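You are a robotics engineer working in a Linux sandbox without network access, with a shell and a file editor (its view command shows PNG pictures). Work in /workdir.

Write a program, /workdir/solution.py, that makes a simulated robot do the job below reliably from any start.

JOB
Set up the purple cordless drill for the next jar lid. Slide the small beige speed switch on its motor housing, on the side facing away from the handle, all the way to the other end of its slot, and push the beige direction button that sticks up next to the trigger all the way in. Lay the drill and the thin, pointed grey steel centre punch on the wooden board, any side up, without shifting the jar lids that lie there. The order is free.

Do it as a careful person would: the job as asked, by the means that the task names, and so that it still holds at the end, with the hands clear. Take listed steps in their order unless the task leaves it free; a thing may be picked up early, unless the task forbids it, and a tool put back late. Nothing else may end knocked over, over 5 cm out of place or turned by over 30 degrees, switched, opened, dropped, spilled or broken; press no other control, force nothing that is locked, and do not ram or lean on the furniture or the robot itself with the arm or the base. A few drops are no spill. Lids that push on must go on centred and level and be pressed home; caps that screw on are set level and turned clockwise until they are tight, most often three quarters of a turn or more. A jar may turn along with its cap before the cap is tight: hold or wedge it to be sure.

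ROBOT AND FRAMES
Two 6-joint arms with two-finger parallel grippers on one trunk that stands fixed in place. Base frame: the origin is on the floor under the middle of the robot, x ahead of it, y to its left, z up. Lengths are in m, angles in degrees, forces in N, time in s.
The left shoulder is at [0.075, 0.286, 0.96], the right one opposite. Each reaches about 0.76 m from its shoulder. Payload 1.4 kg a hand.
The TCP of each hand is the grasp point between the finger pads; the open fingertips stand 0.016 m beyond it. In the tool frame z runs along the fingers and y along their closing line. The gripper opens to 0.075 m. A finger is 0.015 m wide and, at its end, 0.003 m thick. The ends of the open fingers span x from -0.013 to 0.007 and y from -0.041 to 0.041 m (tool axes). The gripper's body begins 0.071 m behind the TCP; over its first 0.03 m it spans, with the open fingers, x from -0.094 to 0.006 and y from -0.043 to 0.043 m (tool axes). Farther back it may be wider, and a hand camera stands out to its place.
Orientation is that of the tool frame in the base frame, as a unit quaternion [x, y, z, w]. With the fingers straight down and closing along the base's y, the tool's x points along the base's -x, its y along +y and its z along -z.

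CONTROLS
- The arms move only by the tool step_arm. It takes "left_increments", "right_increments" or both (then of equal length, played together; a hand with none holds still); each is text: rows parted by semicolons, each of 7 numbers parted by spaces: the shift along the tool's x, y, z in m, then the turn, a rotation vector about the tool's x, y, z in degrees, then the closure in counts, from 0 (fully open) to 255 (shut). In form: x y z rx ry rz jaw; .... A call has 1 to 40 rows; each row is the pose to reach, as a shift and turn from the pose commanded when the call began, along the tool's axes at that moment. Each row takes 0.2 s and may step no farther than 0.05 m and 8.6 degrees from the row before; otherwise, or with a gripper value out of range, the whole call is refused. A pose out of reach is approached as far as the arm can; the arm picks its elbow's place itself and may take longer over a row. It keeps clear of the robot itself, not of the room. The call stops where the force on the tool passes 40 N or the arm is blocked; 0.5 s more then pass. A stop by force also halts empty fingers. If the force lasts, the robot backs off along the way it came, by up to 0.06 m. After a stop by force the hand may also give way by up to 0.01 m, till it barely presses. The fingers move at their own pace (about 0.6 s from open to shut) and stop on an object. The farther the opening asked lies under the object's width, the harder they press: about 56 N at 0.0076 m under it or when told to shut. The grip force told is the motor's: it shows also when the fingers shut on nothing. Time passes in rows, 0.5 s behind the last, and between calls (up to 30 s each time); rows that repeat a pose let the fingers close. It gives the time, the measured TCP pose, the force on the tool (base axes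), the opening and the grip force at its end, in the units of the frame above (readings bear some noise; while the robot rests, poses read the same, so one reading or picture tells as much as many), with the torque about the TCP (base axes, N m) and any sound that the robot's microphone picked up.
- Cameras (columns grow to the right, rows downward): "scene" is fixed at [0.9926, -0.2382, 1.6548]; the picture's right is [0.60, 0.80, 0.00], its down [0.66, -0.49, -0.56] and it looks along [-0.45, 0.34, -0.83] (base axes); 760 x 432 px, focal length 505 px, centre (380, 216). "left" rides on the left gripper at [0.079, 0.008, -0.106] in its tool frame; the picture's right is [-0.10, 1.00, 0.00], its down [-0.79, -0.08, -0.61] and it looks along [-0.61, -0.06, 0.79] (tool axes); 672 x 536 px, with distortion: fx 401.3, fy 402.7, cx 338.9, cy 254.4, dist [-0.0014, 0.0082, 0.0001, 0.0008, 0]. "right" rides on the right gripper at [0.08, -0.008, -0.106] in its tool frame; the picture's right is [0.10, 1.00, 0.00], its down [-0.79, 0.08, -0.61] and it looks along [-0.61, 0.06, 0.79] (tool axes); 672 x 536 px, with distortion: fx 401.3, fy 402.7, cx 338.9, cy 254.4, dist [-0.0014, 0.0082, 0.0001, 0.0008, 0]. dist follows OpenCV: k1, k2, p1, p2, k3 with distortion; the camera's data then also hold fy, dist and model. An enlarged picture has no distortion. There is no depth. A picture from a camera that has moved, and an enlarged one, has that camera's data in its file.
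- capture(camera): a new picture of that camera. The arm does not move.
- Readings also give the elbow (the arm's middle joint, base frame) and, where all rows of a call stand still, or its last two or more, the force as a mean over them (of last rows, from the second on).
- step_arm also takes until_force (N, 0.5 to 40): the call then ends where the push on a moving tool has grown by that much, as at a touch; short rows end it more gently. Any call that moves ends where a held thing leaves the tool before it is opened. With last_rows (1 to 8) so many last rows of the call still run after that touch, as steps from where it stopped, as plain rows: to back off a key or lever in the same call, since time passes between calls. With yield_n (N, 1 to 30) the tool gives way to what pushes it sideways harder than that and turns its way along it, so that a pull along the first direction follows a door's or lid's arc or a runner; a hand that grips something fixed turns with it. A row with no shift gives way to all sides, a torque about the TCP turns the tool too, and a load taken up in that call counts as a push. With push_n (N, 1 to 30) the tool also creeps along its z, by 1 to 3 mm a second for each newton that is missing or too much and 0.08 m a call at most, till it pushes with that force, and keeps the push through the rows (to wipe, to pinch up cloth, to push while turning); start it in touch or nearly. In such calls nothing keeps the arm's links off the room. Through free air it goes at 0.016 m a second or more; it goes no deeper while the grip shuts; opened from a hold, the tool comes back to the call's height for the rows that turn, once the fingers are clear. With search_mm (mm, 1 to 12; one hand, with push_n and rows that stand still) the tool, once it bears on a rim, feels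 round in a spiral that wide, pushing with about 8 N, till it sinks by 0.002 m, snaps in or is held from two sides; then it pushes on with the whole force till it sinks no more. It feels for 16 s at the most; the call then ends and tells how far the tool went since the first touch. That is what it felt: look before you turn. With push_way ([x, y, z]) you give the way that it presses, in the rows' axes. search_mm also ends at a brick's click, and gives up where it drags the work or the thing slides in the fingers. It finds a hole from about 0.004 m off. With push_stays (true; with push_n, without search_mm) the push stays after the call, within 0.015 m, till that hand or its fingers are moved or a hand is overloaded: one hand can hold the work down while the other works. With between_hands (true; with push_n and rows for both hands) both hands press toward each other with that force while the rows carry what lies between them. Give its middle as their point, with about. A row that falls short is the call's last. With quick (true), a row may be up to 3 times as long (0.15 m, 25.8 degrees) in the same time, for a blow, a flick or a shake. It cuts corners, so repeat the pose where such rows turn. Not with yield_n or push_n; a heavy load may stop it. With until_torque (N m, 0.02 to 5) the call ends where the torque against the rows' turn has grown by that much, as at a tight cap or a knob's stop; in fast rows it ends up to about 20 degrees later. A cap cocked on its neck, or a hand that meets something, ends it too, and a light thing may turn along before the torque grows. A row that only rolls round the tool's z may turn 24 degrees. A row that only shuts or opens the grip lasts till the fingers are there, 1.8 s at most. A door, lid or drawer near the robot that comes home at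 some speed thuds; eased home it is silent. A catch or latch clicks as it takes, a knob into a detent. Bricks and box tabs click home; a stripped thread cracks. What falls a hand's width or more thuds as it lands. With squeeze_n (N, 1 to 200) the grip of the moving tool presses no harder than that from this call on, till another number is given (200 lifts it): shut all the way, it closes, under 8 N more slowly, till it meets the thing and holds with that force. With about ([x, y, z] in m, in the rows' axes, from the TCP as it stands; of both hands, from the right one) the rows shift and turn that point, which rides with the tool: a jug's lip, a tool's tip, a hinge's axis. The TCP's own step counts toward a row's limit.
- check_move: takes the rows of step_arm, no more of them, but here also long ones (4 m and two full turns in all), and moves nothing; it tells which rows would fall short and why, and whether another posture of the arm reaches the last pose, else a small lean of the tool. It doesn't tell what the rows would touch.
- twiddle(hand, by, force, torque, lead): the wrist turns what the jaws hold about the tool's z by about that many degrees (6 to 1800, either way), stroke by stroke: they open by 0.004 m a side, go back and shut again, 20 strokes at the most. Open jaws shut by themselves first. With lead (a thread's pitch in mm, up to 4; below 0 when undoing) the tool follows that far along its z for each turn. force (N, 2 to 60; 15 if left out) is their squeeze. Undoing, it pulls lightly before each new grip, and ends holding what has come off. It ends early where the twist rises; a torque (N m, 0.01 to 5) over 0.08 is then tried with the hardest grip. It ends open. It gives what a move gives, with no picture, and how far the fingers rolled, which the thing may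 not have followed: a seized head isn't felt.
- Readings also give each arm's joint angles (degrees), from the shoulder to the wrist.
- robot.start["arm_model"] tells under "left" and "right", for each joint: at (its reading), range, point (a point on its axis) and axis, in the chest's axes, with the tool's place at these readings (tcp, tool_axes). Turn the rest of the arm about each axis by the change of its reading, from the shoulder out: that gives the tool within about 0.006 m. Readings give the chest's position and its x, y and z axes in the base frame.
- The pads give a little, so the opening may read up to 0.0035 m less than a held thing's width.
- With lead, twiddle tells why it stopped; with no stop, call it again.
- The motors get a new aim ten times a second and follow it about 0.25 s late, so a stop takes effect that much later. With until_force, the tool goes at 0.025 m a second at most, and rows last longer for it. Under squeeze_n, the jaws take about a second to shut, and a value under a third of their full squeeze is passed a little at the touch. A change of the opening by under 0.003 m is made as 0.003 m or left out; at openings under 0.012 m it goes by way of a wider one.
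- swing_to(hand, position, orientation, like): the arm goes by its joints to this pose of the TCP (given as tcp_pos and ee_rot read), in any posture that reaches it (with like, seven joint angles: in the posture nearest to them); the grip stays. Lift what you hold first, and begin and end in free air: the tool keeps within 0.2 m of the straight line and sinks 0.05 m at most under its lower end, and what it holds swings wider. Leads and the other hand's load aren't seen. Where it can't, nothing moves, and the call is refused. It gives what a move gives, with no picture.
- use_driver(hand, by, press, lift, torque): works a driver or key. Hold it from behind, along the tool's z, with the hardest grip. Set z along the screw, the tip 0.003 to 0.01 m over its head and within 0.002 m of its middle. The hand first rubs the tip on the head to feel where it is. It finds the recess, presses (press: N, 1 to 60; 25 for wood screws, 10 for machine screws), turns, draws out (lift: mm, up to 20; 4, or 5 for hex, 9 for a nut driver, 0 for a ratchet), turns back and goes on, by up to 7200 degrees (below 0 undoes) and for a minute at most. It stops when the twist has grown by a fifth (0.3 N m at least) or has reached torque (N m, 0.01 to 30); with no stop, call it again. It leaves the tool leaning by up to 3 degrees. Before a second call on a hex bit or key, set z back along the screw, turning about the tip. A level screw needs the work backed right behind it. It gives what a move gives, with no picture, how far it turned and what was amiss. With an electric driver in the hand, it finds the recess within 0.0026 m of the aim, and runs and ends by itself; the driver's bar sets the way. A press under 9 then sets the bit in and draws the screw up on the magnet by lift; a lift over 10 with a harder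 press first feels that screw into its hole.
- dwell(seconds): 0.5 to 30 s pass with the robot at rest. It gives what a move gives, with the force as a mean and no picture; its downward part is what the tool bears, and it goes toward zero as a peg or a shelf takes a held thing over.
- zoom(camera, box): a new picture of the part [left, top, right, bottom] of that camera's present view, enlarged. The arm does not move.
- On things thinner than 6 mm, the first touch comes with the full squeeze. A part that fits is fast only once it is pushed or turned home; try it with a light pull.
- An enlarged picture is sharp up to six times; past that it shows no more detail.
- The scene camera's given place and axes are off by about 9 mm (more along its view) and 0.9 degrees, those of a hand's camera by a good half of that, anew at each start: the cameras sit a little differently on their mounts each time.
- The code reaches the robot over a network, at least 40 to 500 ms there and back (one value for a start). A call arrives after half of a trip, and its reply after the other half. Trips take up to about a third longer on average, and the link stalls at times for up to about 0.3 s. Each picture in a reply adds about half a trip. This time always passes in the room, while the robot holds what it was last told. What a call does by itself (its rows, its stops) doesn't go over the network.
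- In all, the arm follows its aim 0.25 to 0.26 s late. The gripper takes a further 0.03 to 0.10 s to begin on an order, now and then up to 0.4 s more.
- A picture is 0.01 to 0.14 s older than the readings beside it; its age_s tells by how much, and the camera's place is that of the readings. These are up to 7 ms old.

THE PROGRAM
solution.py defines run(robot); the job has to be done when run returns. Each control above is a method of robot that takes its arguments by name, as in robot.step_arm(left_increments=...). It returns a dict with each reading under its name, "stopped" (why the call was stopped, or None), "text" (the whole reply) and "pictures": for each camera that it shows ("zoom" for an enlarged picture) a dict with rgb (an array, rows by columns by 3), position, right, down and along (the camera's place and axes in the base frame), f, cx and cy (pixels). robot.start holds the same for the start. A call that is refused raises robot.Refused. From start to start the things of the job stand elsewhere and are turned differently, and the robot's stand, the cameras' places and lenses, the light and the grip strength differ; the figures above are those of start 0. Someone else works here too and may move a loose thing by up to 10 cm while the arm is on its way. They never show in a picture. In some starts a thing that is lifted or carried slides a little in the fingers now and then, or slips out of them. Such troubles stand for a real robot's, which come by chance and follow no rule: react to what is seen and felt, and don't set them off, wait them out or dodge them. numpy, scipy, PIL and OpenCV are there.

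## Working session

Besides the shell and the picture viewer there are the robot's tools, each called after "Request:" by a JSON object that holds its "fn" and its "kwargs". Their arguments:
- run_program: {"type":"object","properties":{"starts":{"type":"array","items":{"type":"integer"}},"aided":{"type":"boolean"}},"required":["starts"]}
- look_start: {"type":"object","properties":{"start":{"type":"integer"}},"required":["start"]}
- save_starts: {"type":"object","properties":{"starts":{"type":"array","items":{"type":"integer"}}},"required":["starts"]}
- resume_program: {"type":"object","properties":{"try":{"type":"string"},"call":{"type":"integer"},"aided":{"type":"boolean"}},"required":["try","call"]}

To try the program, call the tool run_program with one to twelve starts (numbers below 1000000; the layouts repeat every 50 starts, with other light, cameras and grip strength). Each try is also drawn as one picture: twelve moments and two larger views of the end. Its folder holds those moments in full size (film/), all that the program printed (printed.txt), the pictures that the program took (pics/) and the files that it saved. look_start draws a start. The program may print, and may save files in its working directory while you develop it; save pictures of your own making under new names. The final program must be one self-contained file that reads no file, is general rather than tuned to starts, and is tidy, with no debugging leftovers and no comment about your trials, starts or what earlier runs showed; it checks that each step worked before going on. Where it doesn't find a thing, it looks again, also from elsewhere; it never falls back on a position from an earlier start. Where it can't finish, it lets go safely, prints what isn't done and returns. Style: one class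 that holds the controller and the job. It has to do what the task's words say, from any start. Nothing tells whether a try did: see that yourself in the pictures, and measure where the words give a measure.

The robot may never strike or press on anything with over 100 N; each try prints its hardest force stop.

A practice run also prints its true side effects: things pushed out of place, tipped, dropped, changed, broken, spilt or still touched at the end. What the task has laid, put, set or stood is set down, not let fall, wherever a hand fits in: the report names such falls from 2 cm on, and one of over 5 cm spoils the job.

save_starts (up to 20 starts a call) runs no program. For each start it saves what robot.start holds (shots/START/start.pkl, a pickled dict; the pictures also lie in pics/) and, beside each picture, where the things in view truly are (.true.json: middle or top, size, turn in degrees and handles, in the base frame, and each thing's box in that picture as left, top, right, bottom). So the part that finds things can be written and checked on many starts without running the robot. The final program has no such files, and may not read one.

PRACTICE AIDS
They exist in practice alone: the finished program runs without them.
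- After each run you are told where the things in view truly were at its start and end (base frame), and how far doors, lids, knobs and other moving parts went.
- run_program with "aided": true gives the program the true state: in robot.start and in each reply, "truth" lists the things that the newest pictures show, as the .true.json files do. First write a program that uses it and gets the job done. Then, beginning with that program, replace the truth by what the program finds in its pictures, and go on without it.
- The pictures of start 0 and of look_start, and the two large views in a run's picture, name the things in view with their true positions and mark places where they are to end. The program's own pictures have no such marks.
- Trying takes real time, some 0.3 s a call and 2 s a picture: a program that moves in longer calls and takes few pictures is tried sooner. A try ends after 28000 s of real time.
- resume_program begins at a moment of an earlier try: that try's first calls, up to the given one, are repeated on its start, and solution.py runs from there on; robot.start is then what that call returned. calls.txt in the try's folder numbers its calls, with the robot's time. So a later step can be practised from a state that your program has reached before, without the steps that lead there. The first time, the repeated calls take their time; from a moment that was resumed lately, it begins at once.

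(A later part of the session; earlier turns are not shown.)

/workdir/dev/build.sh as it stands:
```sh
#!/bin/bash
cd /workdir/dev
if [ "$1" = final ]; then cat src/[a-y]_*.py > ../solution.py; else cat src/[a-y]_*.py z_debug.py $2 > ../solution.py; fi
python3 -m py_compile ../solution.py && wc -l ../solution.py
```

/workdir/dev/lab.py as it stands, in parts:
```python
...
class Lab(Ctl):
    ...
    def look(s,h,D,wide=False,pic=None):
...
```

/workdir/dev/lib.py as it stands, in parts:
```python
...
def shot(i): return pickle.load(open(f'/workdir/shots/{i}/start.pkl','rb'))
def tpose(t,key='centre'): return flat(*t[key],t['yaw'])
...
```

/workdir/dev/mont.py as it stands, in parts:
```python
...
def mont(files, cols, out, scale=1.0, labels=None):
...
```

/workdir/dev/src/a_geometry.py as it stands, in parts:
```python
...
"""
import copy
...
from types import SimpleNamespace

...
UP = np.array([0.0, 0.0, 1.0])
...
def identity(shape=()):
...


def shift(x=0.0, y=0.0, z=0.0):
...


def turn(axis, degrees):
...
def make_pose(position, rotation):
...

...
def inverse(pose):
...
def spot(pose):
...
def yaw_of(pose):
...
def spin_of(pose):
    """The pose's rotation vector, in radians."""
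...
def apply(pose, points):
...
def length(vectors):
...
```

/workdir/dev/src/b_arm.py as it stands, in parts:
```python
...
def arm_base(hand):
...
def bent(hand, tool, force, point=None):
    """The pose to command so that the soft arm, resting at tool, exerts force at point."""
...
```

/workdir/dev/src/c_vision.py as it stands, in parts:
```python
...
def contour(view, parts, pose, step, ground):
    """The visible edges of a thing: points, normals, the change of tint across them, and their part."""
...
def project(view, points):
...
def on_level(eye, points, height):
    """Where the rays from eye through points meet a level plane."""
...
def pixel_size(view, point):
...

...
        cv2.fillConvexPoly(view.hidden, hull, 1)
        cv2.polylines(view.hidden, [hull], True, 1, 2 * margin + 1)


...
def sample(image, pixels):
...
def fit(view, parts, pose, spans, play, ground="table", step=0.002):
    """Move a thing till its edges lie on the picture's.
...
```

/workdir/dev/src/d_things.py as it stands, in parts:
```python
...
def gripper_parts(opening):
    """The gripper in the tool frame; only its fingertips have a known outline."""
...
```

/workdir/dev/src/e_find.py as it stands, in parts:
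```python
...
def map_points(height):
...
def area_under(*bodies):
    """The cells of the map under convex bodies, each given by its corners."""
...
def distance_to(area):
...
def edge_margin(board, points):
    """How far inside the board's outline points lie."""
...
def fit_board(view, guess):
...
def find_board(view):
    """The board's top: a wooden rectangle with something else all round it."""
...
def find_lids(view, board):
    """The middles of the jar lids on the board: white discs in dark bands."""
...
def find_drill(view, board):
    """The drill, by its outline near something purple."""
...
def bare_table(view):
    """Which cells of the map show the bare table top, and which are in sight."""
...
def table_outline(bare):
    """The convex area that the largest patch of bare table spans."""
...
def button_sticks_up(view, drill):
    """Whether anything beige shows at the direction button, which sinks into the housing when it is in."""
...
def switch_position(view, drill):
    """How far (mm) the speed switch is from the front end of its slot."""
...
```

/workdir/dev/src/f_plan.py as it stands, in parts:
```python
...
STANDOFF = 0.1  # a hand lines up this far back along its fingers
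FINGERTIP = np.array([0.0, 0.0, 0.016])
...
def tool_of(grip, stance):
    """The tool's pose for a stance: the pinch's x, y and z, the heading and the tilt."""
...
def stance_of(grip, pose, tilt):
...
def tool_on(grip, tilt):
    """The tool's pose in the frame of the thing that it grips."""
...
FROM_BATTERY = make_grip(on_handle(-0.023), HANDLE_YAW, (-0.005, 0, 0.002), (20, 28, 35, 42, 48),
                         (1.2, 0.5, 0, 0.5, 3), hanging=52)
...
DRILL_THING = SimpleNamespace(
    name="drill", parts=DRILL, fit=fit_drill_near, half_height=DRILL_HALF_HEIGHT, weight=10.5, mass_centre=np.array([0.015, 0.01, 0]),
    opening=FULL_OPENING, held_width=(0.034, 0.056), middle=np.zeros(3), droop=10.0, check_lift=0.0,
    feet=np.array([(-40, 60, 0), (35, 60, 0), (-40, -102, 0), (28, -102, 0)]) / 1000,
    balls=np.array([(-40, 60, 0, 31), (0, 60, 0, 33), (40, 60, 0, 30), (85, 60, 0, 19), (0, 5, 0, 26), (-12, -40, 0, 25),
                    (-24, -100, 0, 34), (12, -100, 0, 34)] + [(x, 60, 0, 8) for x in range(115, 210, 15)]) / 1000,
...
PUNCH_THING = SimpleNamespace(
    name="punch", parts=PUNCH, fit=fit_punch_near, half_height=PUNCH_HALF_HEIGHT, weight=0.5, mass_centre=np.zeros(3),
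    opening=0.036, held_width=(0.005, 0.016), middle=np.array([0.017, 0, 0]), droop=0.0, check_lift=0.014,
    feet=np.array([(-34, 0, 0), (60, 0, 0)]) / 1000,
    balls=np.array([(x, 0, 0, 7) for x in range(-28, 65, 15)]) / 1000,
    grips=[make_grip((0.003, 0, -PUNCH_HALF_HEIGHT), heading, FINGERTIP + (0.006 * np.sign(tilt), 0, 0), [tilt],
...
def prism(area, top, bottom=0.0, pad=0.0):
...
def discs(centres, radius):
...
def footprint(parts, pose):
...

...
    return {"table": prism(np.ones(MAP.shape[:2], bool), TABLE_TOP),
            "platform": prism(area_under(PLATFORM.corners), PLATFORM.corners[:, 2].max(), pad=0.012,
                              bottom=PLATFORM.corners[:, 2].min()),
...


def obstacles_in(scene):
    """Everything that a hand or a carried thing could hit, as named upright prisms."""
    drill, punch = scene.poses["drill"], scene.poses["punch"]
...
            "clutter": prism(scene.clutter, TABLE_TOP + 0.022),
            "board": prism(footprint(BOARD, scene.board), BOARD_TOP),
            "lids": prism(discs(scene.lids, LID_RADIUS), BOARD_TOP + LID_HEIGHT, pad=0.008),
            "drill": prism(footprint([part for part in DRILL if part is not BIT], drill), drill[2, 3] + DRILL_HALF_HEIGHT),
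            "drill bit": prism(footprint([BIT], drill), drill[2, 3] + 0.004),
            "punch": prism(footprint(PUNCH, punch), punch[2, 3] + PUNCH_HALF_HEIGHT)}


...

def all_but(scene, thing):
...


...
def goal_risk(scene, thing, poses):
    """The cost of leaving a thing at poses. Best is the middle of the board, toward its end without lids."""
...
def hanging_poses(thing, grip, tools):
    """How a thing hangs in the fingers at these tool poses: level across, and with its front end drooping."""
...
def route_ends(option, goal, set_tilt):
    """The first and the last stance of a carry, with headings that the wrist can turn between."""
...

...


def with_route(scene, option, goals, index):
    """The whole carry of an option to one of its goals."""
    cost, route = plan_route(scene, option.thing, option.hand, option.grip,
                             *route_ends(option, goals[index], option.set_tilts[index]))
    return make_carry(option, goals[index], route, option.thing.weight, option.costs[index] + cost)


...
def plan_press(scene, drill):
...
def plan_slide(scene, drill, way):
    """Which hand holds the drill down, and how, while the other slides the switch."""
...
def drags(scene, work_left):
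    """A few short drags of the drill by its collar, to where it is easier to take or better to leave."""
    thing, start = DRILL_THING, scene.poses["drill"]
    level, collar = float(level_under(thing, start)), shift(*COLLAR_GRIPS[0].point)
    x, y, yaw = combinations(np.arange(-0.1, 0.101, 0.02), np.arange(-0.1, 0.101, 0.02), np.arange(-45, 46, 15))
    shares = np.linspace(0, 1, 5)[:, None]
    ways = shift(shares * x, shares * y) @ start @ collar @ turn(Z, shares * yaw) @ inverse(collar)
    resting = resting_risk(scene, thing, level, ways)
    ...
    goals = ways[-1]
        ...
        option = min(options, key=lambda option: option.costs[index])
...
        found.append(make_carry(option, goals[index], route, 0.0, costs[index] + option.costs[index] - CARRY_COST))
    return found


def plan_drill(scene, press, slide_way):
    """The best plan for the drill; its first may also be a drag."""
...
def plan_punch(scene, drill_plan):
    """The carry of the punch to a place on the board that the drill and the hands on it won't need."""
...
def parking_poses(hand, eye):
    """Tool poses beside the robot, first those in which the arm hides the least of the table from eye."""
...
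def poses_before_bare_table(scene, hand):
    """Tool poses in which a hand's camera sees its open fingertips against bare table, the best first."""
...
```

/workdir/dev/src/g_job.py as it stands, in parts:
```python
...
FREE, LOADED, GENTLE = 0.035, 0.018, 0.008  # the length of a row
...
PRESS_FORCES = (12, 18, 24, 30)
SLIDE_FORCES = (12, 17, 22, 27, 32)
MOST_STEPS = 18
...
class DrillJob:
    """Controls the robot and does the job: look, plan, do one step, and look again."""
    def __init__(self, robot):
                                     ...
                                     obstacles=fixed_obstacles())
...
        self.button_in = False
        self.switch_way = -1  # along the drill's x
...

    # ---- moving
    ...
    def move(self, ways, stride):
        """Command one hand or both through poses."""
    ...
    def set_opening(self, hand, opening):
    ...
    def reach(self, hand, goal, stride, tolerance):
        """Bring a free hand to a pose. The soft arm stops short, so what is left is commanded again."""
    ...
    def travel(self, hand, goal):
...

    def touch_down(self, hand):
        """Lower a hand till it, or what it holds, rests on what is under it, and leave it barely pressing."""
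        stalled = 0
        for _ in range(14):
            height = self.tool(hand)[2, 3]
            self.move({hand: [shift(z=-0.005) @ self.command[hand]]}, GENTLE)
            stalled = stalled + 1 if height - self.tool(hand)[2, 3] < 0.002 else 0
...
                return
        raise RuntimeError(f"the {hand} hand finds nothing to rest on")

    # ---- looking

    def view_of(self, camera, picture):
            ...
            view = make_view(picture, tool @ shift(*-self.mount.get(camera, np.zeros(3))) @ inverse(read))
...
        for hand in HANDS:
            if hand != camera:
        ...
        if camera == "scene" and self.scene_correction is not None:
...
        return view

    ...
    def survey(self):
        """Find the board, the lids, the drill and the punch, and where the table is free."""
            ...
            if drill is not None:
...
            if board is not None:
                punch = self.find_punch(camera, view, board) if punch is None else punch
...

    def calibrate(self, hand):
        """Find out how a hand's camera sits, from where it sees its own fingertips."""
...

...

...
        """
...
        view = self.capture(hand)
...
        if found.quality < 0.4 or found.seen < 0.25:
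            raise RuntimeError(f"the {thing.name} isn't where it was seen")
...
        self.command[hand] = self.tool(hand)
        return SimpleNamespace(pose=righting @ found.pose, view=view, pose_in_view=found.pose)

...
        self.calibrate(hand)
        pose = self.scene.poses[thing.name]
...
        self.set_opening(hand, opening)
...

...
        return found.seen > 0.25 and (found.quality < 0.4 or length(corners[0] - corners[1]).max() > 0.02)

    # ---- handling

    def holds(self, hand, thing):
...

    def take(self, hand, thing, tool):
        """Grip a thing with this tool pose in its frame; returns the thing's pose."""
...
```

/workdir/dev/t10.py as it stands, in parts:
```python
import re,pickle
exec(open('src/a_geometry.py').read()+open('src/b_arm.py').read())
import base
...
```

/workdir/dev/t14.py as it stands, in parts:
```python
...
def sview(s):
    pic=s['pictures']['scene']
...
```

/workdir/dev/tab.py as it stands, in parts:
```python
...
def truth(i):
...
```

```bash
cd /workdir/dev && python3 - <<'E'
p='src/f_plan.py'; s=open(p).read()
a=s.index("def obstacles_in"); b=s.index("def all_but")
s=s[:a]+'''def fixed_obstacles():
    return {"table": prism(np.ones(MAP.shape[:2], bool), TABLE_TOP),
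            "platform": prism(area_under(PLATFORM.corners), PLATFORM.corners[:, 2].max(), pad=0.012,
                              bottom=PLATFORM.corners[:, 2].min()),
            "posts": prism(discs([arm_base(hand) for hand in HANDS] + [MAST.corners.mean(0)], 0.055), 2.0, BOARD_TOP)}


def obstacles_in(scene):
    """Everything that a hand or a carried thing could hit, as named upright prisms."""
    drill, punch = scene.poses["drill"], scene.poses["punch"]
    return {**fixed_obstacles(),
            "clutter": prism(scene.clutter, TABLE_TOP + 0.022),
            "board": prism(footprint(BOARD, scene.board), BOARD_TOP),
            "lids": prism(discs(scene.lids, LID_RADIUS), BOARD_TOP + LID_HEIGHT, pad=0.008),
            "drill": prism(footprint([part for part in DRILL if part is not BIT], drill), drill[2, 3] + DRILL_HALF_HEIGHT),
            "drill bit": prism(footprint([BIT], drill), drill[2, 3] + 0.004),
            "punch": prism(footprint(PUNCH, punch), punch[2, 3] + PUNCH_HALF_HEIGHT)}


def make_scene(earlier, views, board, drill, punch):
    """All that planning needs to know of the table. Lids that were seen earlier may be hidden now."""
    lids = [lid for view in views for lid in find_lids(view, board)]
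    if earlier.board is not None:
        board = board @ turn(Z, 180 * (board[:3, 0] @ earlier.board[:3, 0] < 0))
        lids += [apply(board @ inverse(earlier.board), lid) for lid in earlier.lids]
    lids = [lid for count, lid in enumerate(lids) if all(length(lid - other) > 1.5 * LID_RADIUS for other in lids[:count])]
    bare = seen = behind_things = False
    for view in views:
        things = copy.copy(view)
        things.hidden = np.zeros_like(view.hidden)
        for parts, pose in ((DRILL, drill), (PUNCH, punch), (BOARD, board)):
            hide_parts(things, parts, pose, 3)
        covered = sample(things.hidden, project(view, map_points(TABLE_TOP))) > 0
        bare_here, seen_here = bare_table(view)
        bare, seen, behind_things = bare | bare_here, seen | seen_here & ~covered, behind_things | covered
    table = table_outline(bare | behind_things & ~seen)
    shaded = distance_to(footprint(DRILL, drill) | footprint(BOARD, board)) < 0.025
    clutter = ndimage.binary_erosion(table, iterations=3) & seen & ~bare & ~shaded
    scene = SimpleNamespace(board=board, lids=lids, poses={"drill": drill, "punch": punch}, failures=earlier.failures,
                            bare=bare, clutter=ndimage.binary_opening(clutter, np.ones((2, 2))),
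                            support={TABLE_TOP: distance_to(~table) - 0.03,
                                     BOARD_TOP: edge_margin(board, map_points(BOARD_TOP)) - 0.008})
    scene.obstacles = obstacles_in(scene)
    return scene


def without(scene, thing):
    """The scene as it will be once a thing is out of the way."""
    scene = copy.copy(scene)
    scene.obstacles = {name: obstacle for name, obstacle in scene.obstacles.items() if not name.startswith(thing.name)}
    return scene


'''+s[b:]
s=s.replace('''    return [obstacle for name, obstacle in scene.obstacles.items() if not name.startswith(thing.name)]
''','''    return list(without(scene, thing).obstacles.values())
''')
s=s.replace('''def make_carry(option, goal, route, cost):
    return SimpleNamespace(thing=option.thing, hand=option.hand, grip=option.grip, start=option.start, goal=goal,
                           route=route, cost=cost)
''','''def make_carry(option, goal, route, load, cost):
    return SimpleNamespace(thing=option.thing, hand=option.hand, grip=option.grip, goal=goal, route=route, load=load, cost=cost)
''')
s=s.replace("make_carry(option, goals[index], route, option.costs[index] + cost)","make_carry(option, goals[index], route, option.thing.weight, option.costs[index] + cost)")
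s=s.replace('''        route = route_ends(option, goals[index], option.take_tilt)
        found.append(make_carry(option, goals[index], route, costs''','''        route = route_ends(option, goals[index], option.take_tilt).repeat(2, 0)
        found.append(make_carry(option, goals[index], route, 0.0, costs''')
open(p,'w').write(s)
p='src/a_geometry.py'; s=open(p).read()
s=s.replace("from types import SimpleNamespace","import copy\nfrom contextlib import suppress\nfrom types import SimpleNamespace")
open(p,'w').write(s)
p='src/c_vision.py'; s=open(p).read()
s=s.replace('''def hide(view, corners, margin=0):
    """Mark what a convex body covers as hidden, with a margin in pixels."""
    hull = cv2.convexHull(project(view, corners).astype(np.int32))
    cv2.fillConvexPoly(view.hidden, hull, 1)
    cv2.polylines(view.hidden, [hull], True, 1, 2 * margin + 1)
''','''def hide_parts(view, parts, pose, margin):
    """Mark what a thing covers as hidden, with a margin in pixels."""
    for part in parts:
        hull = cv2.convexHull(project(view, apply(pose, part.corners)).astype(np.int32))
        cv2.fillConvexPoly(view.hidden, hull, 1)
        cv2.polylines(view.hidden, [hull], True, 1, 2 * margin + 1)
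''')
open(p,'w').write(s)

p='src/g_job.py'; s=open(p).read()
s=s.replace('''            for part in gripper_parts(self.readings[camera + "_width"]):
                hide(view, apply(tool, part.corners), int(view.focal[0] * (0.015 if camera in self.mount else 0.08)))
''','''            hide_parts(view, gripper_parts(self.readings[camera + "_width"]), tool, 6 if camera in self.mount else 30)
''')
s=s.replace('''            for part in (PLATFORM, MAST):
                hide(view, part.corners, 3)
''','''            hide_parts(view, [PLATFORM, MAST], identity(), 3)
''')
s=s.replace('''                for part in DRILL:
                    hide(view, apply(drill, part.corners), 2)
''','''                hide_parts(view, DRILL, drill, 2)
''')
s=s.replace('''        self.button_in = False
''','''        self.at_work = {}  # the thing that each hand is near
        self.button_in = False
''',1)
a=s.index("    def back_off"); b=s.index("    # ---- looking")
s=s[:a]+'''    def touch_down(self, hand):
        """Lower a hand till it, or what it holds, rests on what is under it, and leave it barely pressing."""
        stalled = 0
        for _ in range(14):
            height = self.tool(hand)[2, 3]
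            self.move({hand: [shift(z=-0.005) @ self.command[hand]]}, GENTLE)
            stalled = stalled + 1 if height - self.tool(hand)[2, 3] < 0.002 else 0
            if stalled >= 2 and self.tool(hand)[2, 3] - self.command[hand][2, 3] > 0.008:
                self.move({hand: [shift(z=-0.003) @ self.tool(hand)]}, GENTLE)
                return
        raise RuntimeError(f"the {hand} hand finds nothing to rest on")

'''+s[b:]
a=s.index("    def look(self"); 
s=s[:a]+'''    def look_from(self, hand, thing, guess, tool, back):
        """Look at a thing from so far back along the fingers from a tool pose in its frame.

        That the thing lies level tells how the wrist is skewed.
        """
        self.reach(hand, guess @ tool @ shift(z=-back), LOADED, 0.001 + back / 15)
        view = self.capture(hand)
        found = thing.fit(view, guess, 0.036 if back == STANDOFF else 0.012)
        if found.quality < 0.4 or found.seen < 0.25:
            raise RuntimeError(f"the {thing.name} isn't where it was seen")
        now = self.tool(hand)
        righting = make_pose(spot(now), Rotation.from_rotvec(np.cross(found.pose[:3, 2], UP))) @ shift(*-spot(now))
        self.skew[hand] = self.skew[hand] @ inverse(now) @ righting @ now
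        self.command[hand] = self.tool(hand)
        return SimpleNamespace(pose=righting @ found.pose, view=view, pose_in_view=found.pose)

    def approach(self, hand, thing, tool, opening):
        """Bring a hand near a tool pose in a thing's frame, guided by its camera; returns the last look."""
        self.calibrate(hand)
        pose = self.scene.poses[thing.name]
        self.at_work[hand] = thing
        self.travel(hand, pose @ tool @ shift(z=-STANDOFF))
        self.set_opening(hand, opening)
        pose = self.look_from(hand, thing, pose, tool, STANDOFF).pose
        return self.look_from(hand, thing, pose, tool, NEAR)

    def board_has_moved(self, carry):
        view = self.capture("scene")
        for pose in hanging_poses(carry.thing, carry.grip, self.tool(carry.hand)):
            hide_parts(view, carry.thing.parts, pose, 6)
        found = fit_board(view, self.scene.board)
        corners = [on_level(view.eye, apply(pose, BOARD[0].corners), BOARD_TOP) for pose in (found.pose, self.scene.board)]
        return found.seen > 0.25 and (found.quality < 0.4 or length(corners[0] - corners[1]).max() > 0.02)

    # ---- handling

    def holds(self, hand, thing):
        return self.opening[hand] == 0 and thing.held_width[0] < self.readings[hand + "_width"] < thing.held_width[1]

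    def take(self, hand, thing, tool):
        """Grip a thing with this tool pose in its frame; returns the thing's pose."""
        pose = self.approach(hand, thing, tool, thing.opening).pose
        self.reach(hand, shift(z=thing.check_lift) @ pose @ tool, GENTLE, 0.002)
        if thing.check_lift:
            self.touch_down(hand)
        self.set_opening(hand, 0.0)
        if not self.holds(hand, thing):
            raise RuntimeError(f"the fingers missed the {thing.name}")
        return pose

    def withdraw(self):
        """Set down what the hands hold, and draw them back along their fingers."""
        while self.at_work:
            hand, thing = self.at_work.popitem()
            if self.holds(hand, thing):
                with suppress(RuntimeError):
                    self.touch_down(hand)
                self.set_opening(hand, thing.opening)
            with suppress(RuntimeError):
                self.move({hand: [self.tool(hand) @ shift(z=-STANDOFF)]}, LOADED)

    def bear(self, carry, start, end):
        """Lead a gripped thing between two places on its route, counted in legs, with the arm braced against its weight."""
        places = np.linspace(start, end, int(6 * abs(end - start)) + 2)[1:]
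        stances = np.array([np.interp(places, np.arange(4), values) for values in carry.route.T]).T
        tools = tool_of(carry.grip, stances)
        loads = carry.load * np.clip(3 * np.minimum(places, 3 - places), 0, 1)
        centres = apply(hanging_poses(carry.thing, carry.grip, tools)[:, 0], carry.thing.mass_centre)
        self.move({carry.hand: bent(carry.hand, tools, np.outer(loads, UP), centres)}, LOADED)
        if not self.holds(carry.hand, carry.thing):
            raise RuntimeError(f"the {carry.thing.name} slipped out of the fingers")

    def carry(self, carry):
        """Take a thing and bring it down on its goal; if anything gets in the way, back to where it was."""
        hand, thing, grip, route = carry.hand, carry.thing, carry.grip, carry.route
        tool = tool_on(grip, route[0, 4])
        pose = self.take(hand, thing, tool)
        error = stance_of(grip, pose, route[0, 4]) - route[0]
        error[2:4] = (apply(self.tool(hand), grip.pinch)[2] - route[0, 2], (error[3] + 180) % 360 - 180)
        route[:2] += error
        route[3, 2] += 0.008
        try:
            self.bear(carry, 0, 2)
            if carry.load and self.board_has_moved(carry):
                raise RuntimeError("the board has been moved")
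            self.bear(carry, 2, 3)
        except RuntimeError:
            if self.holds(hand, thing):
                places = np.linspace(0, 3, 31)
                pinches = np.array([np.interp(places, np.arange(4), values) for values in route.T[:3]]).T
                self.bear(carry, places[length(pinches - spot(self.tool(hand))).argmin()], 0)
            raise
        self.scene.poses[thing.name] = carry.goal

    def press_button(self):
        """Push the direction button with shut fingers, ever harder till it is seen to be in."""
        plan = plan_press(self.scene, self.scene.poses["drill"])
        hand, tool = plan.hand, plan.tool
        seen = self.approach(hand, DRILL_THING, tool, 0.0)
        for force in PRESS_FORCES:
            if not button_sticks_up(seen.view, seen.pose_in_view):
                break
            drill = self.look_from(hand, DRILL_THING, seen.pose, tool, CLOSE).pose
            above, pushed = drill @ tool @ shift(z=-0.005), shift(z=-BUTTON_TRAVEL / 1000) @ drill @ tool
            self.reach(hand, above, GENTLE, 0.001)
            self.move({hand: [pushed, bent(hand, pushed, -force * UP, apply(pushed, FINGERTIP))]}, GENTLE)
            self.move({hand: [pushed, above]}, GENTLE)
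            seen = self.look_from(hand, DRILL_THING, drill, tool, NEAR)
        if button_sticks_up(seen.view, seen.pose_in_view):
            raise RuntimeError("the direction button didn't go in")
        self.button_in = True

    def switch_is_there(self, seen):
        """Whether the speed switch is at the other end of its slot from where it was first seen."""
        position = switch_position(seen.view, seen.pose_in_view)
        if not self.switch_seen:
            self.switch_seen, self.switch_way = True, -1 if position < SWITCH_TRAVEL / 2 else 1
        return (SWITCH_TRAVEL - position if self.switch_way < 0 else position) < 2.5

    def slide_switch(self):
        """One hand holds the drill down by its handle; the other pushes the switch, ever harder till it is seen to be over."""
        way = self.switch_way
        plan = plan_slide(self.scene, self.scene.poses["drill"], way)
        hand, holder, tool = plan.hand, OTHER[plan.hand], plan.tool
        self.calibrate(hand)
        self.take(holder, DRILL_THING, tool_on(FROM_BATTERY, plan.hold_tilt))
        gripping = self.command[holder]
        holding = bent(holder, gripping, -HOLD_FORCE * UP)
        self.move({holder: [holding]}, GENTLE)
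        seen = self.approach(hand, DRILL_THING, tool, 0.0)
        for force in SLIDE_FORCES:
            if self.switch_is_there(seen) or self.switch_way != way:
                break
            drill = self.look_from(hand, DRILL_THING, seen.pose, tool, CLOSE).pose
            beside, start, end = drill @ shift([0, 0, 0.016 * way], [0.003, 0, 0]) @ tool
            point, lean = apply(drill, (0.014, 0.09, 0)), -(1 + force / 6) * drill[:3, 1]
            push = way * force * drill[:3, 0] + lean
            self.reach(hand, beside, GENTLE, 0.001)
            self.move({hand: [bent(hand, start, lean / 2, point), bent(hand, end, push, point)],
                       holder: [holding, bent(holder, holding, -0.5 * push, point)]}, GENTLE)
            self.move({hand: [end, beside], holder: [holding, holding]}, GENTLE)
            seen = self.look_from(hand, DRILL_THING, drill, tool, NEAR)
        self.switch_over = self.switch_is_there(seen)
        self.move({holder: [gripping]}, GENTLE)
        if not self.switch_over and self.switch_way == way:
            raise RuntimeError("the speed switch didn't go over")

    # ---- deciding

    def left_to_do(self):
        placed = {thing.name: thing.name in self.scene.poses and np.isfinite(goal_risk(self.scene, thing, self.scene.poses[thing.name]))
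                  for thing in (DRILL_THING, PUNCH_THING)}
        steps = {"slide the speed switch": self.switch_over, "push the direction button": self.button_in,
                 "lay the drill on the board": placed["drill"], "lay the punch on the board": placed["punch"]}
        return [step for step, done in steps.items() if not done]

    def do_next_step(self):
        """Do what comes next in the scene as it is now; returns False if nothing is left."""
        scene, work = self.scene, (not self.button_in, 0 if self.switch_over else self.switch_way)
        if goal_risk(scene, PUNCH_THING, scene.poses["punch"]) > 8:
            self.carry(plan_punch(scene, plan_drill(without(scene, PUNCH_THING), *work)))
            return True
        plan = plan_drill(scene, *work)
        if plan.first:
            self.carry(plan.first)
        elif not self.button_in:
            self.press_button()
        elif not self.switch_over:
            self.slide_switch()
        elif plan.last:
            self.carry(plan.last)
        else:
            return False
        return True

    def run(self):
        for _ in range(MOST_STEPS):
            try:
                self.survey()
                if not self.do_next_step():
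                    break
            except (RuntimeError, self.robot.Refused) as trouble:
                print(f"Trouble: {trouble}.")
                for hand in self.at_work:
                    self.scene.failures[hand].append(self.tool(hand))
            self.withdraw()
        undone = self.left_to_do()
        print("Not done: " + ", ".join(undone) + "." if undone else "The job is done.")


def run(robot):
    DrillJob(robot).run()
'''
s=s.replace("        self.switch_way = -1  # along the drill's x; 0 once the switch is there\n        self.switch_seen = False\n","        self.switch_way = -1  # along the drill's x\n        self.switch_seen = self.switch_over = False\n")
s=s.replace("PRESS_FORCES = ","NEAR, CLOSE = 0.045, 0.018  # how far back along its fingers a hand takes its closer looks\nHOLD_FORCE = 20\nPRESS_FORCES = ")
open(p,'w').write(s)
E
cat > z_debug.py <<'E'


# ===== development only =====
import pickle, time, traceback
np.set_printoptions(precision=3, suppress=True, linewidth=170)
_LOG = open('detail.txt', 'w'); _N = [0]; _DATA = []
def _d(*a): print(*a, file=_LOG, flush=True)
def _mm(v): return np.round(np.asarray(v) * 1000).astype(int)
def _truth(o):
    T = {t['name']: t for t in o.get('truth', [])}
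    f = lambda n: (T[n].get('now') if 'now' in T[n] else (list(_mm(T[n]['centre']).tolist()), T[n].get('yaw'), T[n].get('tilt'))) if n in T else None
    return ' '.join(f'{k}={f(n)}' for k, n in (('D', 'cordless drill'), ('P', 'centre punch'), ('B', 'pine backing board'), ('sw', 'drill speed switch'), ('bt', 'drill direction switch'), ('tr', 'drill trigger')) if n in T)
class _Robot:
    def __init__(s, r): s.r = r; s.start = r.start; s.Refused = r.Refused; s.last = None
    def step_arm(s, **k):
        _N[0] += 1; o = s.r.step_arm(**k); s.k = k; return o
    def capture(s, **k):
        _N[0] += 1; s.last = o = s.r.capture(**k); _d('  #', _N[0], 'capture', k['camera'], _truth(o)); return o
    def zoom(s, **k):
        _N[0] += 1; return s.r.zoom(**k)
def _over(view, parts, pose, name):
    im = (255 * (view.rgb / 255.) ** 0.7).astype(np.uint8); im[view.hidden > 0] = im[view.hidden > 0] // 2 + np.array([50, 0, 0], np.uint8)
    for ps, po in zip(parts, pose):
        for u in project(view, contour(view, ps, po, 4 * pixel_size(view, spot(po)), 'table')[0]): cv2.circle(im, (int(round(u[0])), int(round(u[1]))), 0, (0, 255, 0), -1)
    cv2.imwrite(name, im[..., ::-1])
def _wrap(owner, name, after=None, before=None):
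    f = owner[name] if isinstance(owner, dict) else getattr(owner, name)
    def g(*a, **k):
        if before: before(*a, **k)
        try: r = f(*a, **k)
        except RuntimeError:
            if name == 'move': after(None, *a, **k)
            raise
        if after: after(r, *a, **k)
        return r
    owner.__setitem__(name, g) if isinstance(owner, dict) else setattr(owner, name, g)
def _moved(r, j, ways, stride):
    o = j.readings
    for h, w in ways.items():
        _d('  #', _N[0], h[0], 'at', _mm(spot(j.tool(h))), 'err', _mm(spot(j.tool(h) - w[-1])), np.degrees(spin_of(inverse(w[-1]) @ j.tool(h))).round().astype(int), 'F', o[h + '_force'], 'w', o[h + '_width'], o['stopped'] or '', 'REACH' if 'out of reach' in o['text'] else '', o.get('sound') or '')
def _fitted(thing):
    def after(r, view, guess, radius):
        _d('  fit', thing.name, 'q %.2f seen %.2f' % (r.quality, r.seen), 'moved', _mm(spot(r.pose - guess)), np.degrees(spin_of(r.pose @ inverse(guess))).round(1), 'at', _mm(spot(r.pose)))
        _over(view, [thing.parts], [r.pose], f'o{_N[0]:03d}.jpg'); _DATA.append((_N[0], thing.name, {**vars(view), 'blurs': {}, 'rgb': None}, guess, r.pose))
    return after
def _surveyed(r, j):
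    s = j.scene; _d('SURVEY', [(n, _mm(spot(p)).tolist(), round(yaw_of(p))) for n, p in [('B', s.board), *s.poses.items()]], 'lids', len(s.lids))
    im = np.full(MAP.shape[:2] + (3,), 60, np.uint8); im[s.support[TABLE_TOP] > -0.03] = 150; im[s.bare & (s.support[TABLE_TOP] > -0.03)] = 220; im[s.clutter] = (90, 90, 255); im[footprint(BOARD, s.board)] = (60, 120, 170)
    im[discs(s.lids, LID_RADIUS)] = 255; im[area_under(PLATFORM.corners)] = 0; im[footprint(DRILL, s.poses['drill'])] = (200, 0, 130); im[footprint(PUNCH, s.poses['punch'])] = 0
    cv2.imwrite(f'map{_N[0]:03d}.png', im[::-1, ::-1])
def _say(*a): print(f'[{_N[0]}]', *a); _d('==', *a)
def _carry(j, c): _say('carry', c.thing.name, c.hand, f'G{c.grip.heading:.0f} s{c.grip.side:.0f} t{c.route[0,4]:.0f}>{c.route[3,4]:.0f} up{1000*(c.route[2,2]-c.route[3,2]):.0f} c{c.cost:.0f} to', _mm(spot(c.goal)), round(yaw_of(c.goal)))
_wrap(DrillJob, 'move', _moved); _wrap(DrillJob, 'survey', _surveyed); _wrap(DrillJob, 'carry', before=_carry)
for _n in ('press_button', 'slide_switch'): _wrap(DrillJob, _n, before=lambda j, n=_n: _say(n))
for _n in ('touch_down', 'travel', 'withdraw', 'bear'): _wrap(DrillJob, _n, before=lambda j, *a, n=_n: _d(' ', n, *(a[1:] if n == 'bear' else ())))
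for _t in (DRILL_THING, PUNCH_THING): _wrap(_t, 'fit', _fitted(_t))
_wrap(globals(), 'fit_fingertips', lambda r, v, t: (_d('  tips q %.2f' % r.quality, (spot(inverse(t) @ r.pose) * 1000).round(1)), _over(v, [gripper_parts(0.075)], [r.pose], f'o{_N[0]:03d}.jpg')))
_wrap(globals(), 'button_sticks_up', lambda r, *a: _d('  button up', r)); _wrap(globals(), 'switch_position', lambda r, *a: _d('  switch', r))
_wrap(globals(), 'fit_punch', lambda r, v, g, *a: _d('  punch? q %.2f seen %.2f' % (r.quality, r.seen), _mm(spot(r.pose))))
_wrap(globals(), 'fit_board', lambda r, v, g: _d('  board q %.2f seen %.2f' % (r.quality, r.seen), _mm(spot(r.pose - g))))
def run(robot):
    j = DrillJob(_Robot(robot)); t0 = time.process_time()
    try: j.run()
    except Exception: traceback.print_exc(file=sys.stdout)
    print('calls', _N[0], 'cpu', round(time.process_time() - t0)); pickle.dump(_DATA, open('data.pkl', 'wb'))
import sys
E
sed -i 's/^def sview(s):/def hide(v,c,m): hide_parts(v,[SimpleNamespace(corners=c)],identity(),m)\ndef sview(s):/' t14.py
cat > t22.py <<'E'
from t14 import *
ims=[];labs=[]
for i in map(int,sys.argv[1:]):
    s=shot(i); v=sview(s); B=find_board(v); D=find_drill(v,B); hide_parts(v,DRILL,D,2); P=tpose(truth(i)['centre punch'])
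    sc=make_scene(SimpleNamespace(board=None,failures={h:[] for h in HANDS}),[v],B,D,P)
    im=sample(v.rgb,project(v,map_points(TABLE_TOP))).astype(float); im[sc.support[TABLE_TOP]<=-0.03]*=.3; im[sc.clutter]=(255,0,0); im[discs(sc.lids,.01)]=(0,255,0)
    ims.append(np.ascontiguousarray(im[::-1,::-1].astype(np.uint8))); labs.append(i)
    eye=v.eye; print(i,[(spot(parking_poses(h,eye)[0]).round(2),spot(poses_before_bare_table(sc,h)[0]).round(2)) for h in HANDS])
mont(ims,4,'/workdir/view/maps.png',1,labs)
E
python3 t22.py 0 1 3 4 11 19 23 32; ./build.sh
```

```text
0 [(array([0.14, 0.53, 1.03]), array([0.46, 0.38, 0.92])), (array([ 0.14, -0.53,  1.03]), array([ 0.3 , -0.38,  0.92]))]
1 [(array([0.14, 0.53, 1.03]), array([0.3 , 0.3 , 0.92])), (array([ 0.14, -0.53,  1.03]), array([ 0.3 , -0.06,  0.92]))]
3 [(array([0.14, 0.53, 1.03]), array([0.3 , 0.3 , 0.92])), (array([ 0.14, -0.53,  1.03]), array([ 0.5 , -0.18,  0.92]))]
4 [(array([0.14, 0.53, 1.03]), array([0.54, 0.34, 0.92])), (array([ 0.14, -0.53,  1.03]), array([ 0.46, -0.34,  0.92]))]
11 [(array([0.14, 0.53, 1.03]), array([0.3 , 0.26, 0.92])), (array([ 0.14, -0.53,  1.03]), array([ 0.3 , -0.34,  0.92]))]
19 [(array([0.14, 0.53, 1.03]), array([0.3 , 0.26, 0.92])), (array([-0.04, -0.52,  1.03]), array([ 0.3 , -0.26,  0.92]))]
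23 [(array([0.14, 0.53, 1.03]), array([0.3 , 0.26, 0.92])), (array([ 0.14, -0.53,  1.03]), array([ 0.3 , -0.34,  0.92]))]
32 [(array([0.14, 0.53, 1.03]), array([0.3 , 0.34, 0.92])), (array([ 0.14, -0.53,  1.03]), array([ 0.3 , -0.34,  0.92]))]
1659 ../solution.py
```

View /workdir/view/maps.png

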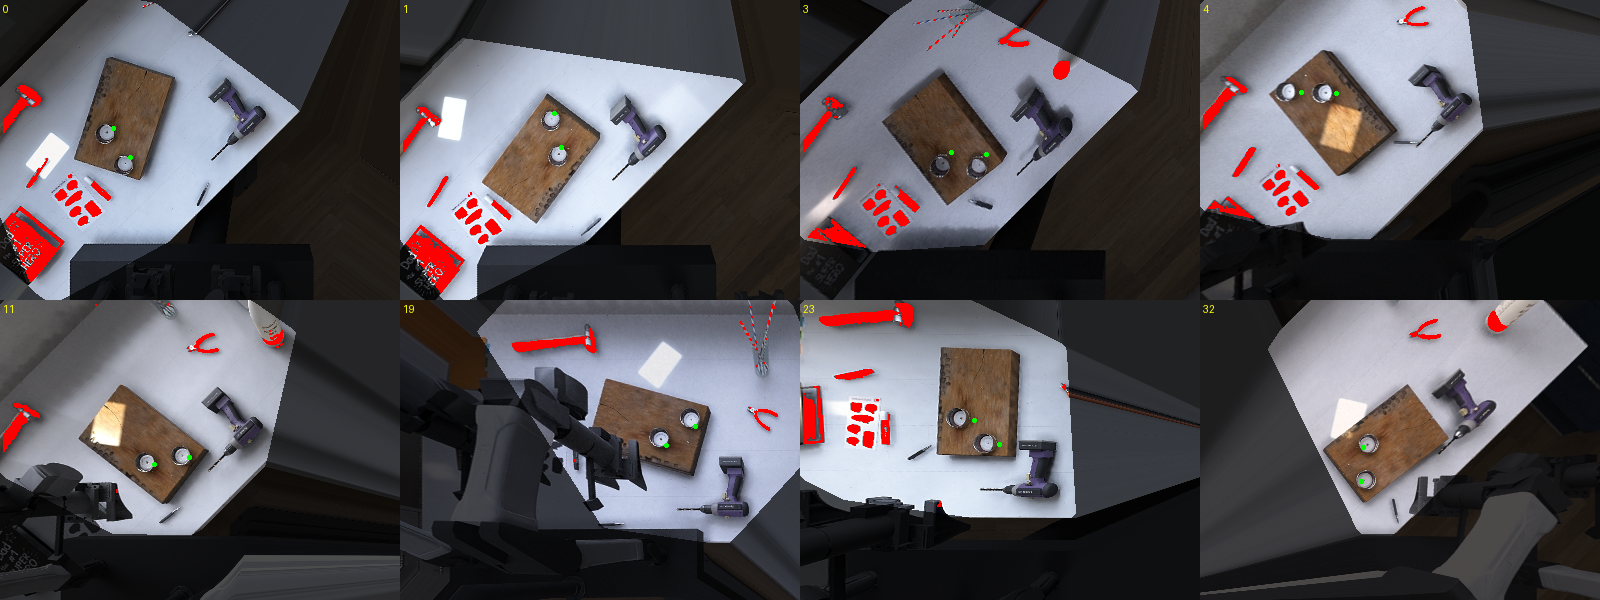

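Request:
{"fn": "run_program", "kwargs": {"starts": [21], "aided": true}}

```text
start 21: the program ran to its end; ended at 494 s after 367 calls; force stops 0; side effects: none; picture: runs/018_start21/film.png
truly, at the start (base frame, m): drill speed switch middle [0.527, -0.214, 0.793], slid to 0.0 (shut 0.0, open 0.009); drill direction switch middle [0.576, -0.176, 0.797], slid to 0.004 (shut -0.004, open 0.004); cordless drill middle [0.601, -0.16, 0.793], turned 135.0 degrees; backing board top [0.556, 0.19, 0.793], turned 125.0 degrees; centre punch middle [0.318, 0.082, 0.765], turned 137.0 degrees; pine backing board middle [0.526, 0.23, 0.776], turned 125.0 degrees; drill chuck middle [0.489, -0.134, 0.793], turned to -0.0 degrees (shut 0.0, open 360.0); drill trigger middle [0.577, -0.151, 0.793], slid to -0.0 (shut 0.0, open 0.007); screw band middle [0.386, 0.324, 0.801], turned -160.0 degrees; pilot-holed jar lid middle [0.386, 0.324, 0.796], turned -160.0 degrees; chalk marker middle [0.283, 0.398, 0.768], turned -41.0 degrees; screw band middle [0.523, 0.307, 0.801], turned -174.0 degrees; drilled jar lid middle [0.523, 0.307, 0.796], turned -174.0 degrees; tall chalkboard sticker middle [0.198, 0.425, 0.761], turned -49.0 degrees; marker cap middle [0.316, 0.437, 0.768], turned -41.0 degrees; battery pack middle [0.674, -0.096, 0.793], turned 135.0 degrees
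truly, at the end (base frame, m): cordless drill middle [0.597, 0.163, 0.826], turned -57.0 degrees; centre punch middle [0.463, 0.23, 0.798], turned -175.0 degrees; pine backing board middle [0.526, 0.23, 0.776], turned 125.0 degrees; oval chalkboard sticker middle [0.187, 0.492, 0.761], turned -49.0 degrees; oval chalkboard sticker middle [0.151, 0.461, 0.761], turned -49.0 degrees; sticker card middle [0.226, 0.488, 0.76], turned -49.0 degrees; long chalkboard sticker middle [0.241, 0.5, 0.761], turned -49.0 degrees; tall chalkboard sticker middle [0.198, 0.425, 0.761], turned -49.0 degrees; square chalkboard sticker middle [0.254, 0.551, 0.761], turned -49.0 degrees; binder cover middle [0.071, 0.679, 0.792], turned to -0.0 degrees (shut 0.0, open 100.0); oval chalkboard sticker middle [0.292, 0.506, 0.761], turned -49.0 degrees; chalk marker middle [0.283, 0.398, 0.768], turned -41.0 degrees; marker cap middle [0.316, 0.437, 0.768], turned -41.0 degrees; punched card page middle [0.075, 0.675, 0.764], turned -39.0 degrees; ring binder middle [0.072, 0.678, 0.774], turned -39.0 degrees; chalk marker middle [0.344, 0.641, 0.768], turned -122.0 degrees
truly, parts that move: drill speed switch slides from 0 (shut) to 9 (open) mm: 0 at the start, 0 to 9 on the way, 9 at the end; drill direction switch slides from -4 (shut) to 4 (open) mm: 4 at the start, -4 to 4 on the way, -4 at the end; drill chuck turns from 0 (shut) to 360 (open) degrees: -0 at the start, -0.2 to -0 on the way, -0.2 at the end; drill trigger slides from 0 (shut) to 7 (open) mm: -0 at the start, -0 to -0 on the way, -0 at the end; binder cover turns from 0 (shut) to 100 (open) degrees: -0 at the start, -0 to -0 on the way, -0 at the end; clippers handle turns from 0 (shut) to 20 (open) degrees: 20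 at the start, 20 to 20 on the way, 20 at the end; binder rings turns from 0 (shut) to 35 (open) degrees: -0 at the start, -0 to -0 on the way, -0 at the end; binder spine turns from 0 (shut) to 88 (open) degrees: -0 at the start, -0 to -0 on the way, -0 at the end
[6] carry punch left G0 s0 t0>0 up42 c6 to [451 228 798] 5
[53] carry drill right G-102 s0 t30>10 up102 c8 to [380   0 793] -156
Trouble: the drill isn't where it was seen.
[73] carry drill right G-102 s0 t30>10 up102 c8 to [380   0 793] -156
Trouble: the drill isn't where it was seen.
[91] carry drill right G-102 s0 t30>10 up102 c9 to [380   0 793] -156
Trouble: the drill isn't where it was seen.
[109] carry drill right G-102 s0 t30>10 up102 c9 to [380   0 793] -156
Trouble: the drill isn't where it was seen.
[127] carry drill right G-102 s0 t30>10 up102 c10 to [380   0 793] -156
Trouble: the drill isn't where it was seen.
[145] carry drill right G-102 s0 t38>10 up126 c10 to [380   0 793] -156
[180] carry punch left G0 s0 t0>0 up102 c8 to [451 228 798] 5
Trouble: the fingers missed the punch.
[210] press_button
[243] carry punch left G0 s0 t15>15 up114 c8 to [484 222 798] 15
Trouble: the punch isn't where it was seen.
[285] slide_switch
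[336] carry drill left G78 s0 t35>35 up66 c5 to [602 158 826] -55
The job is done.
calls 367 cpu 76
```

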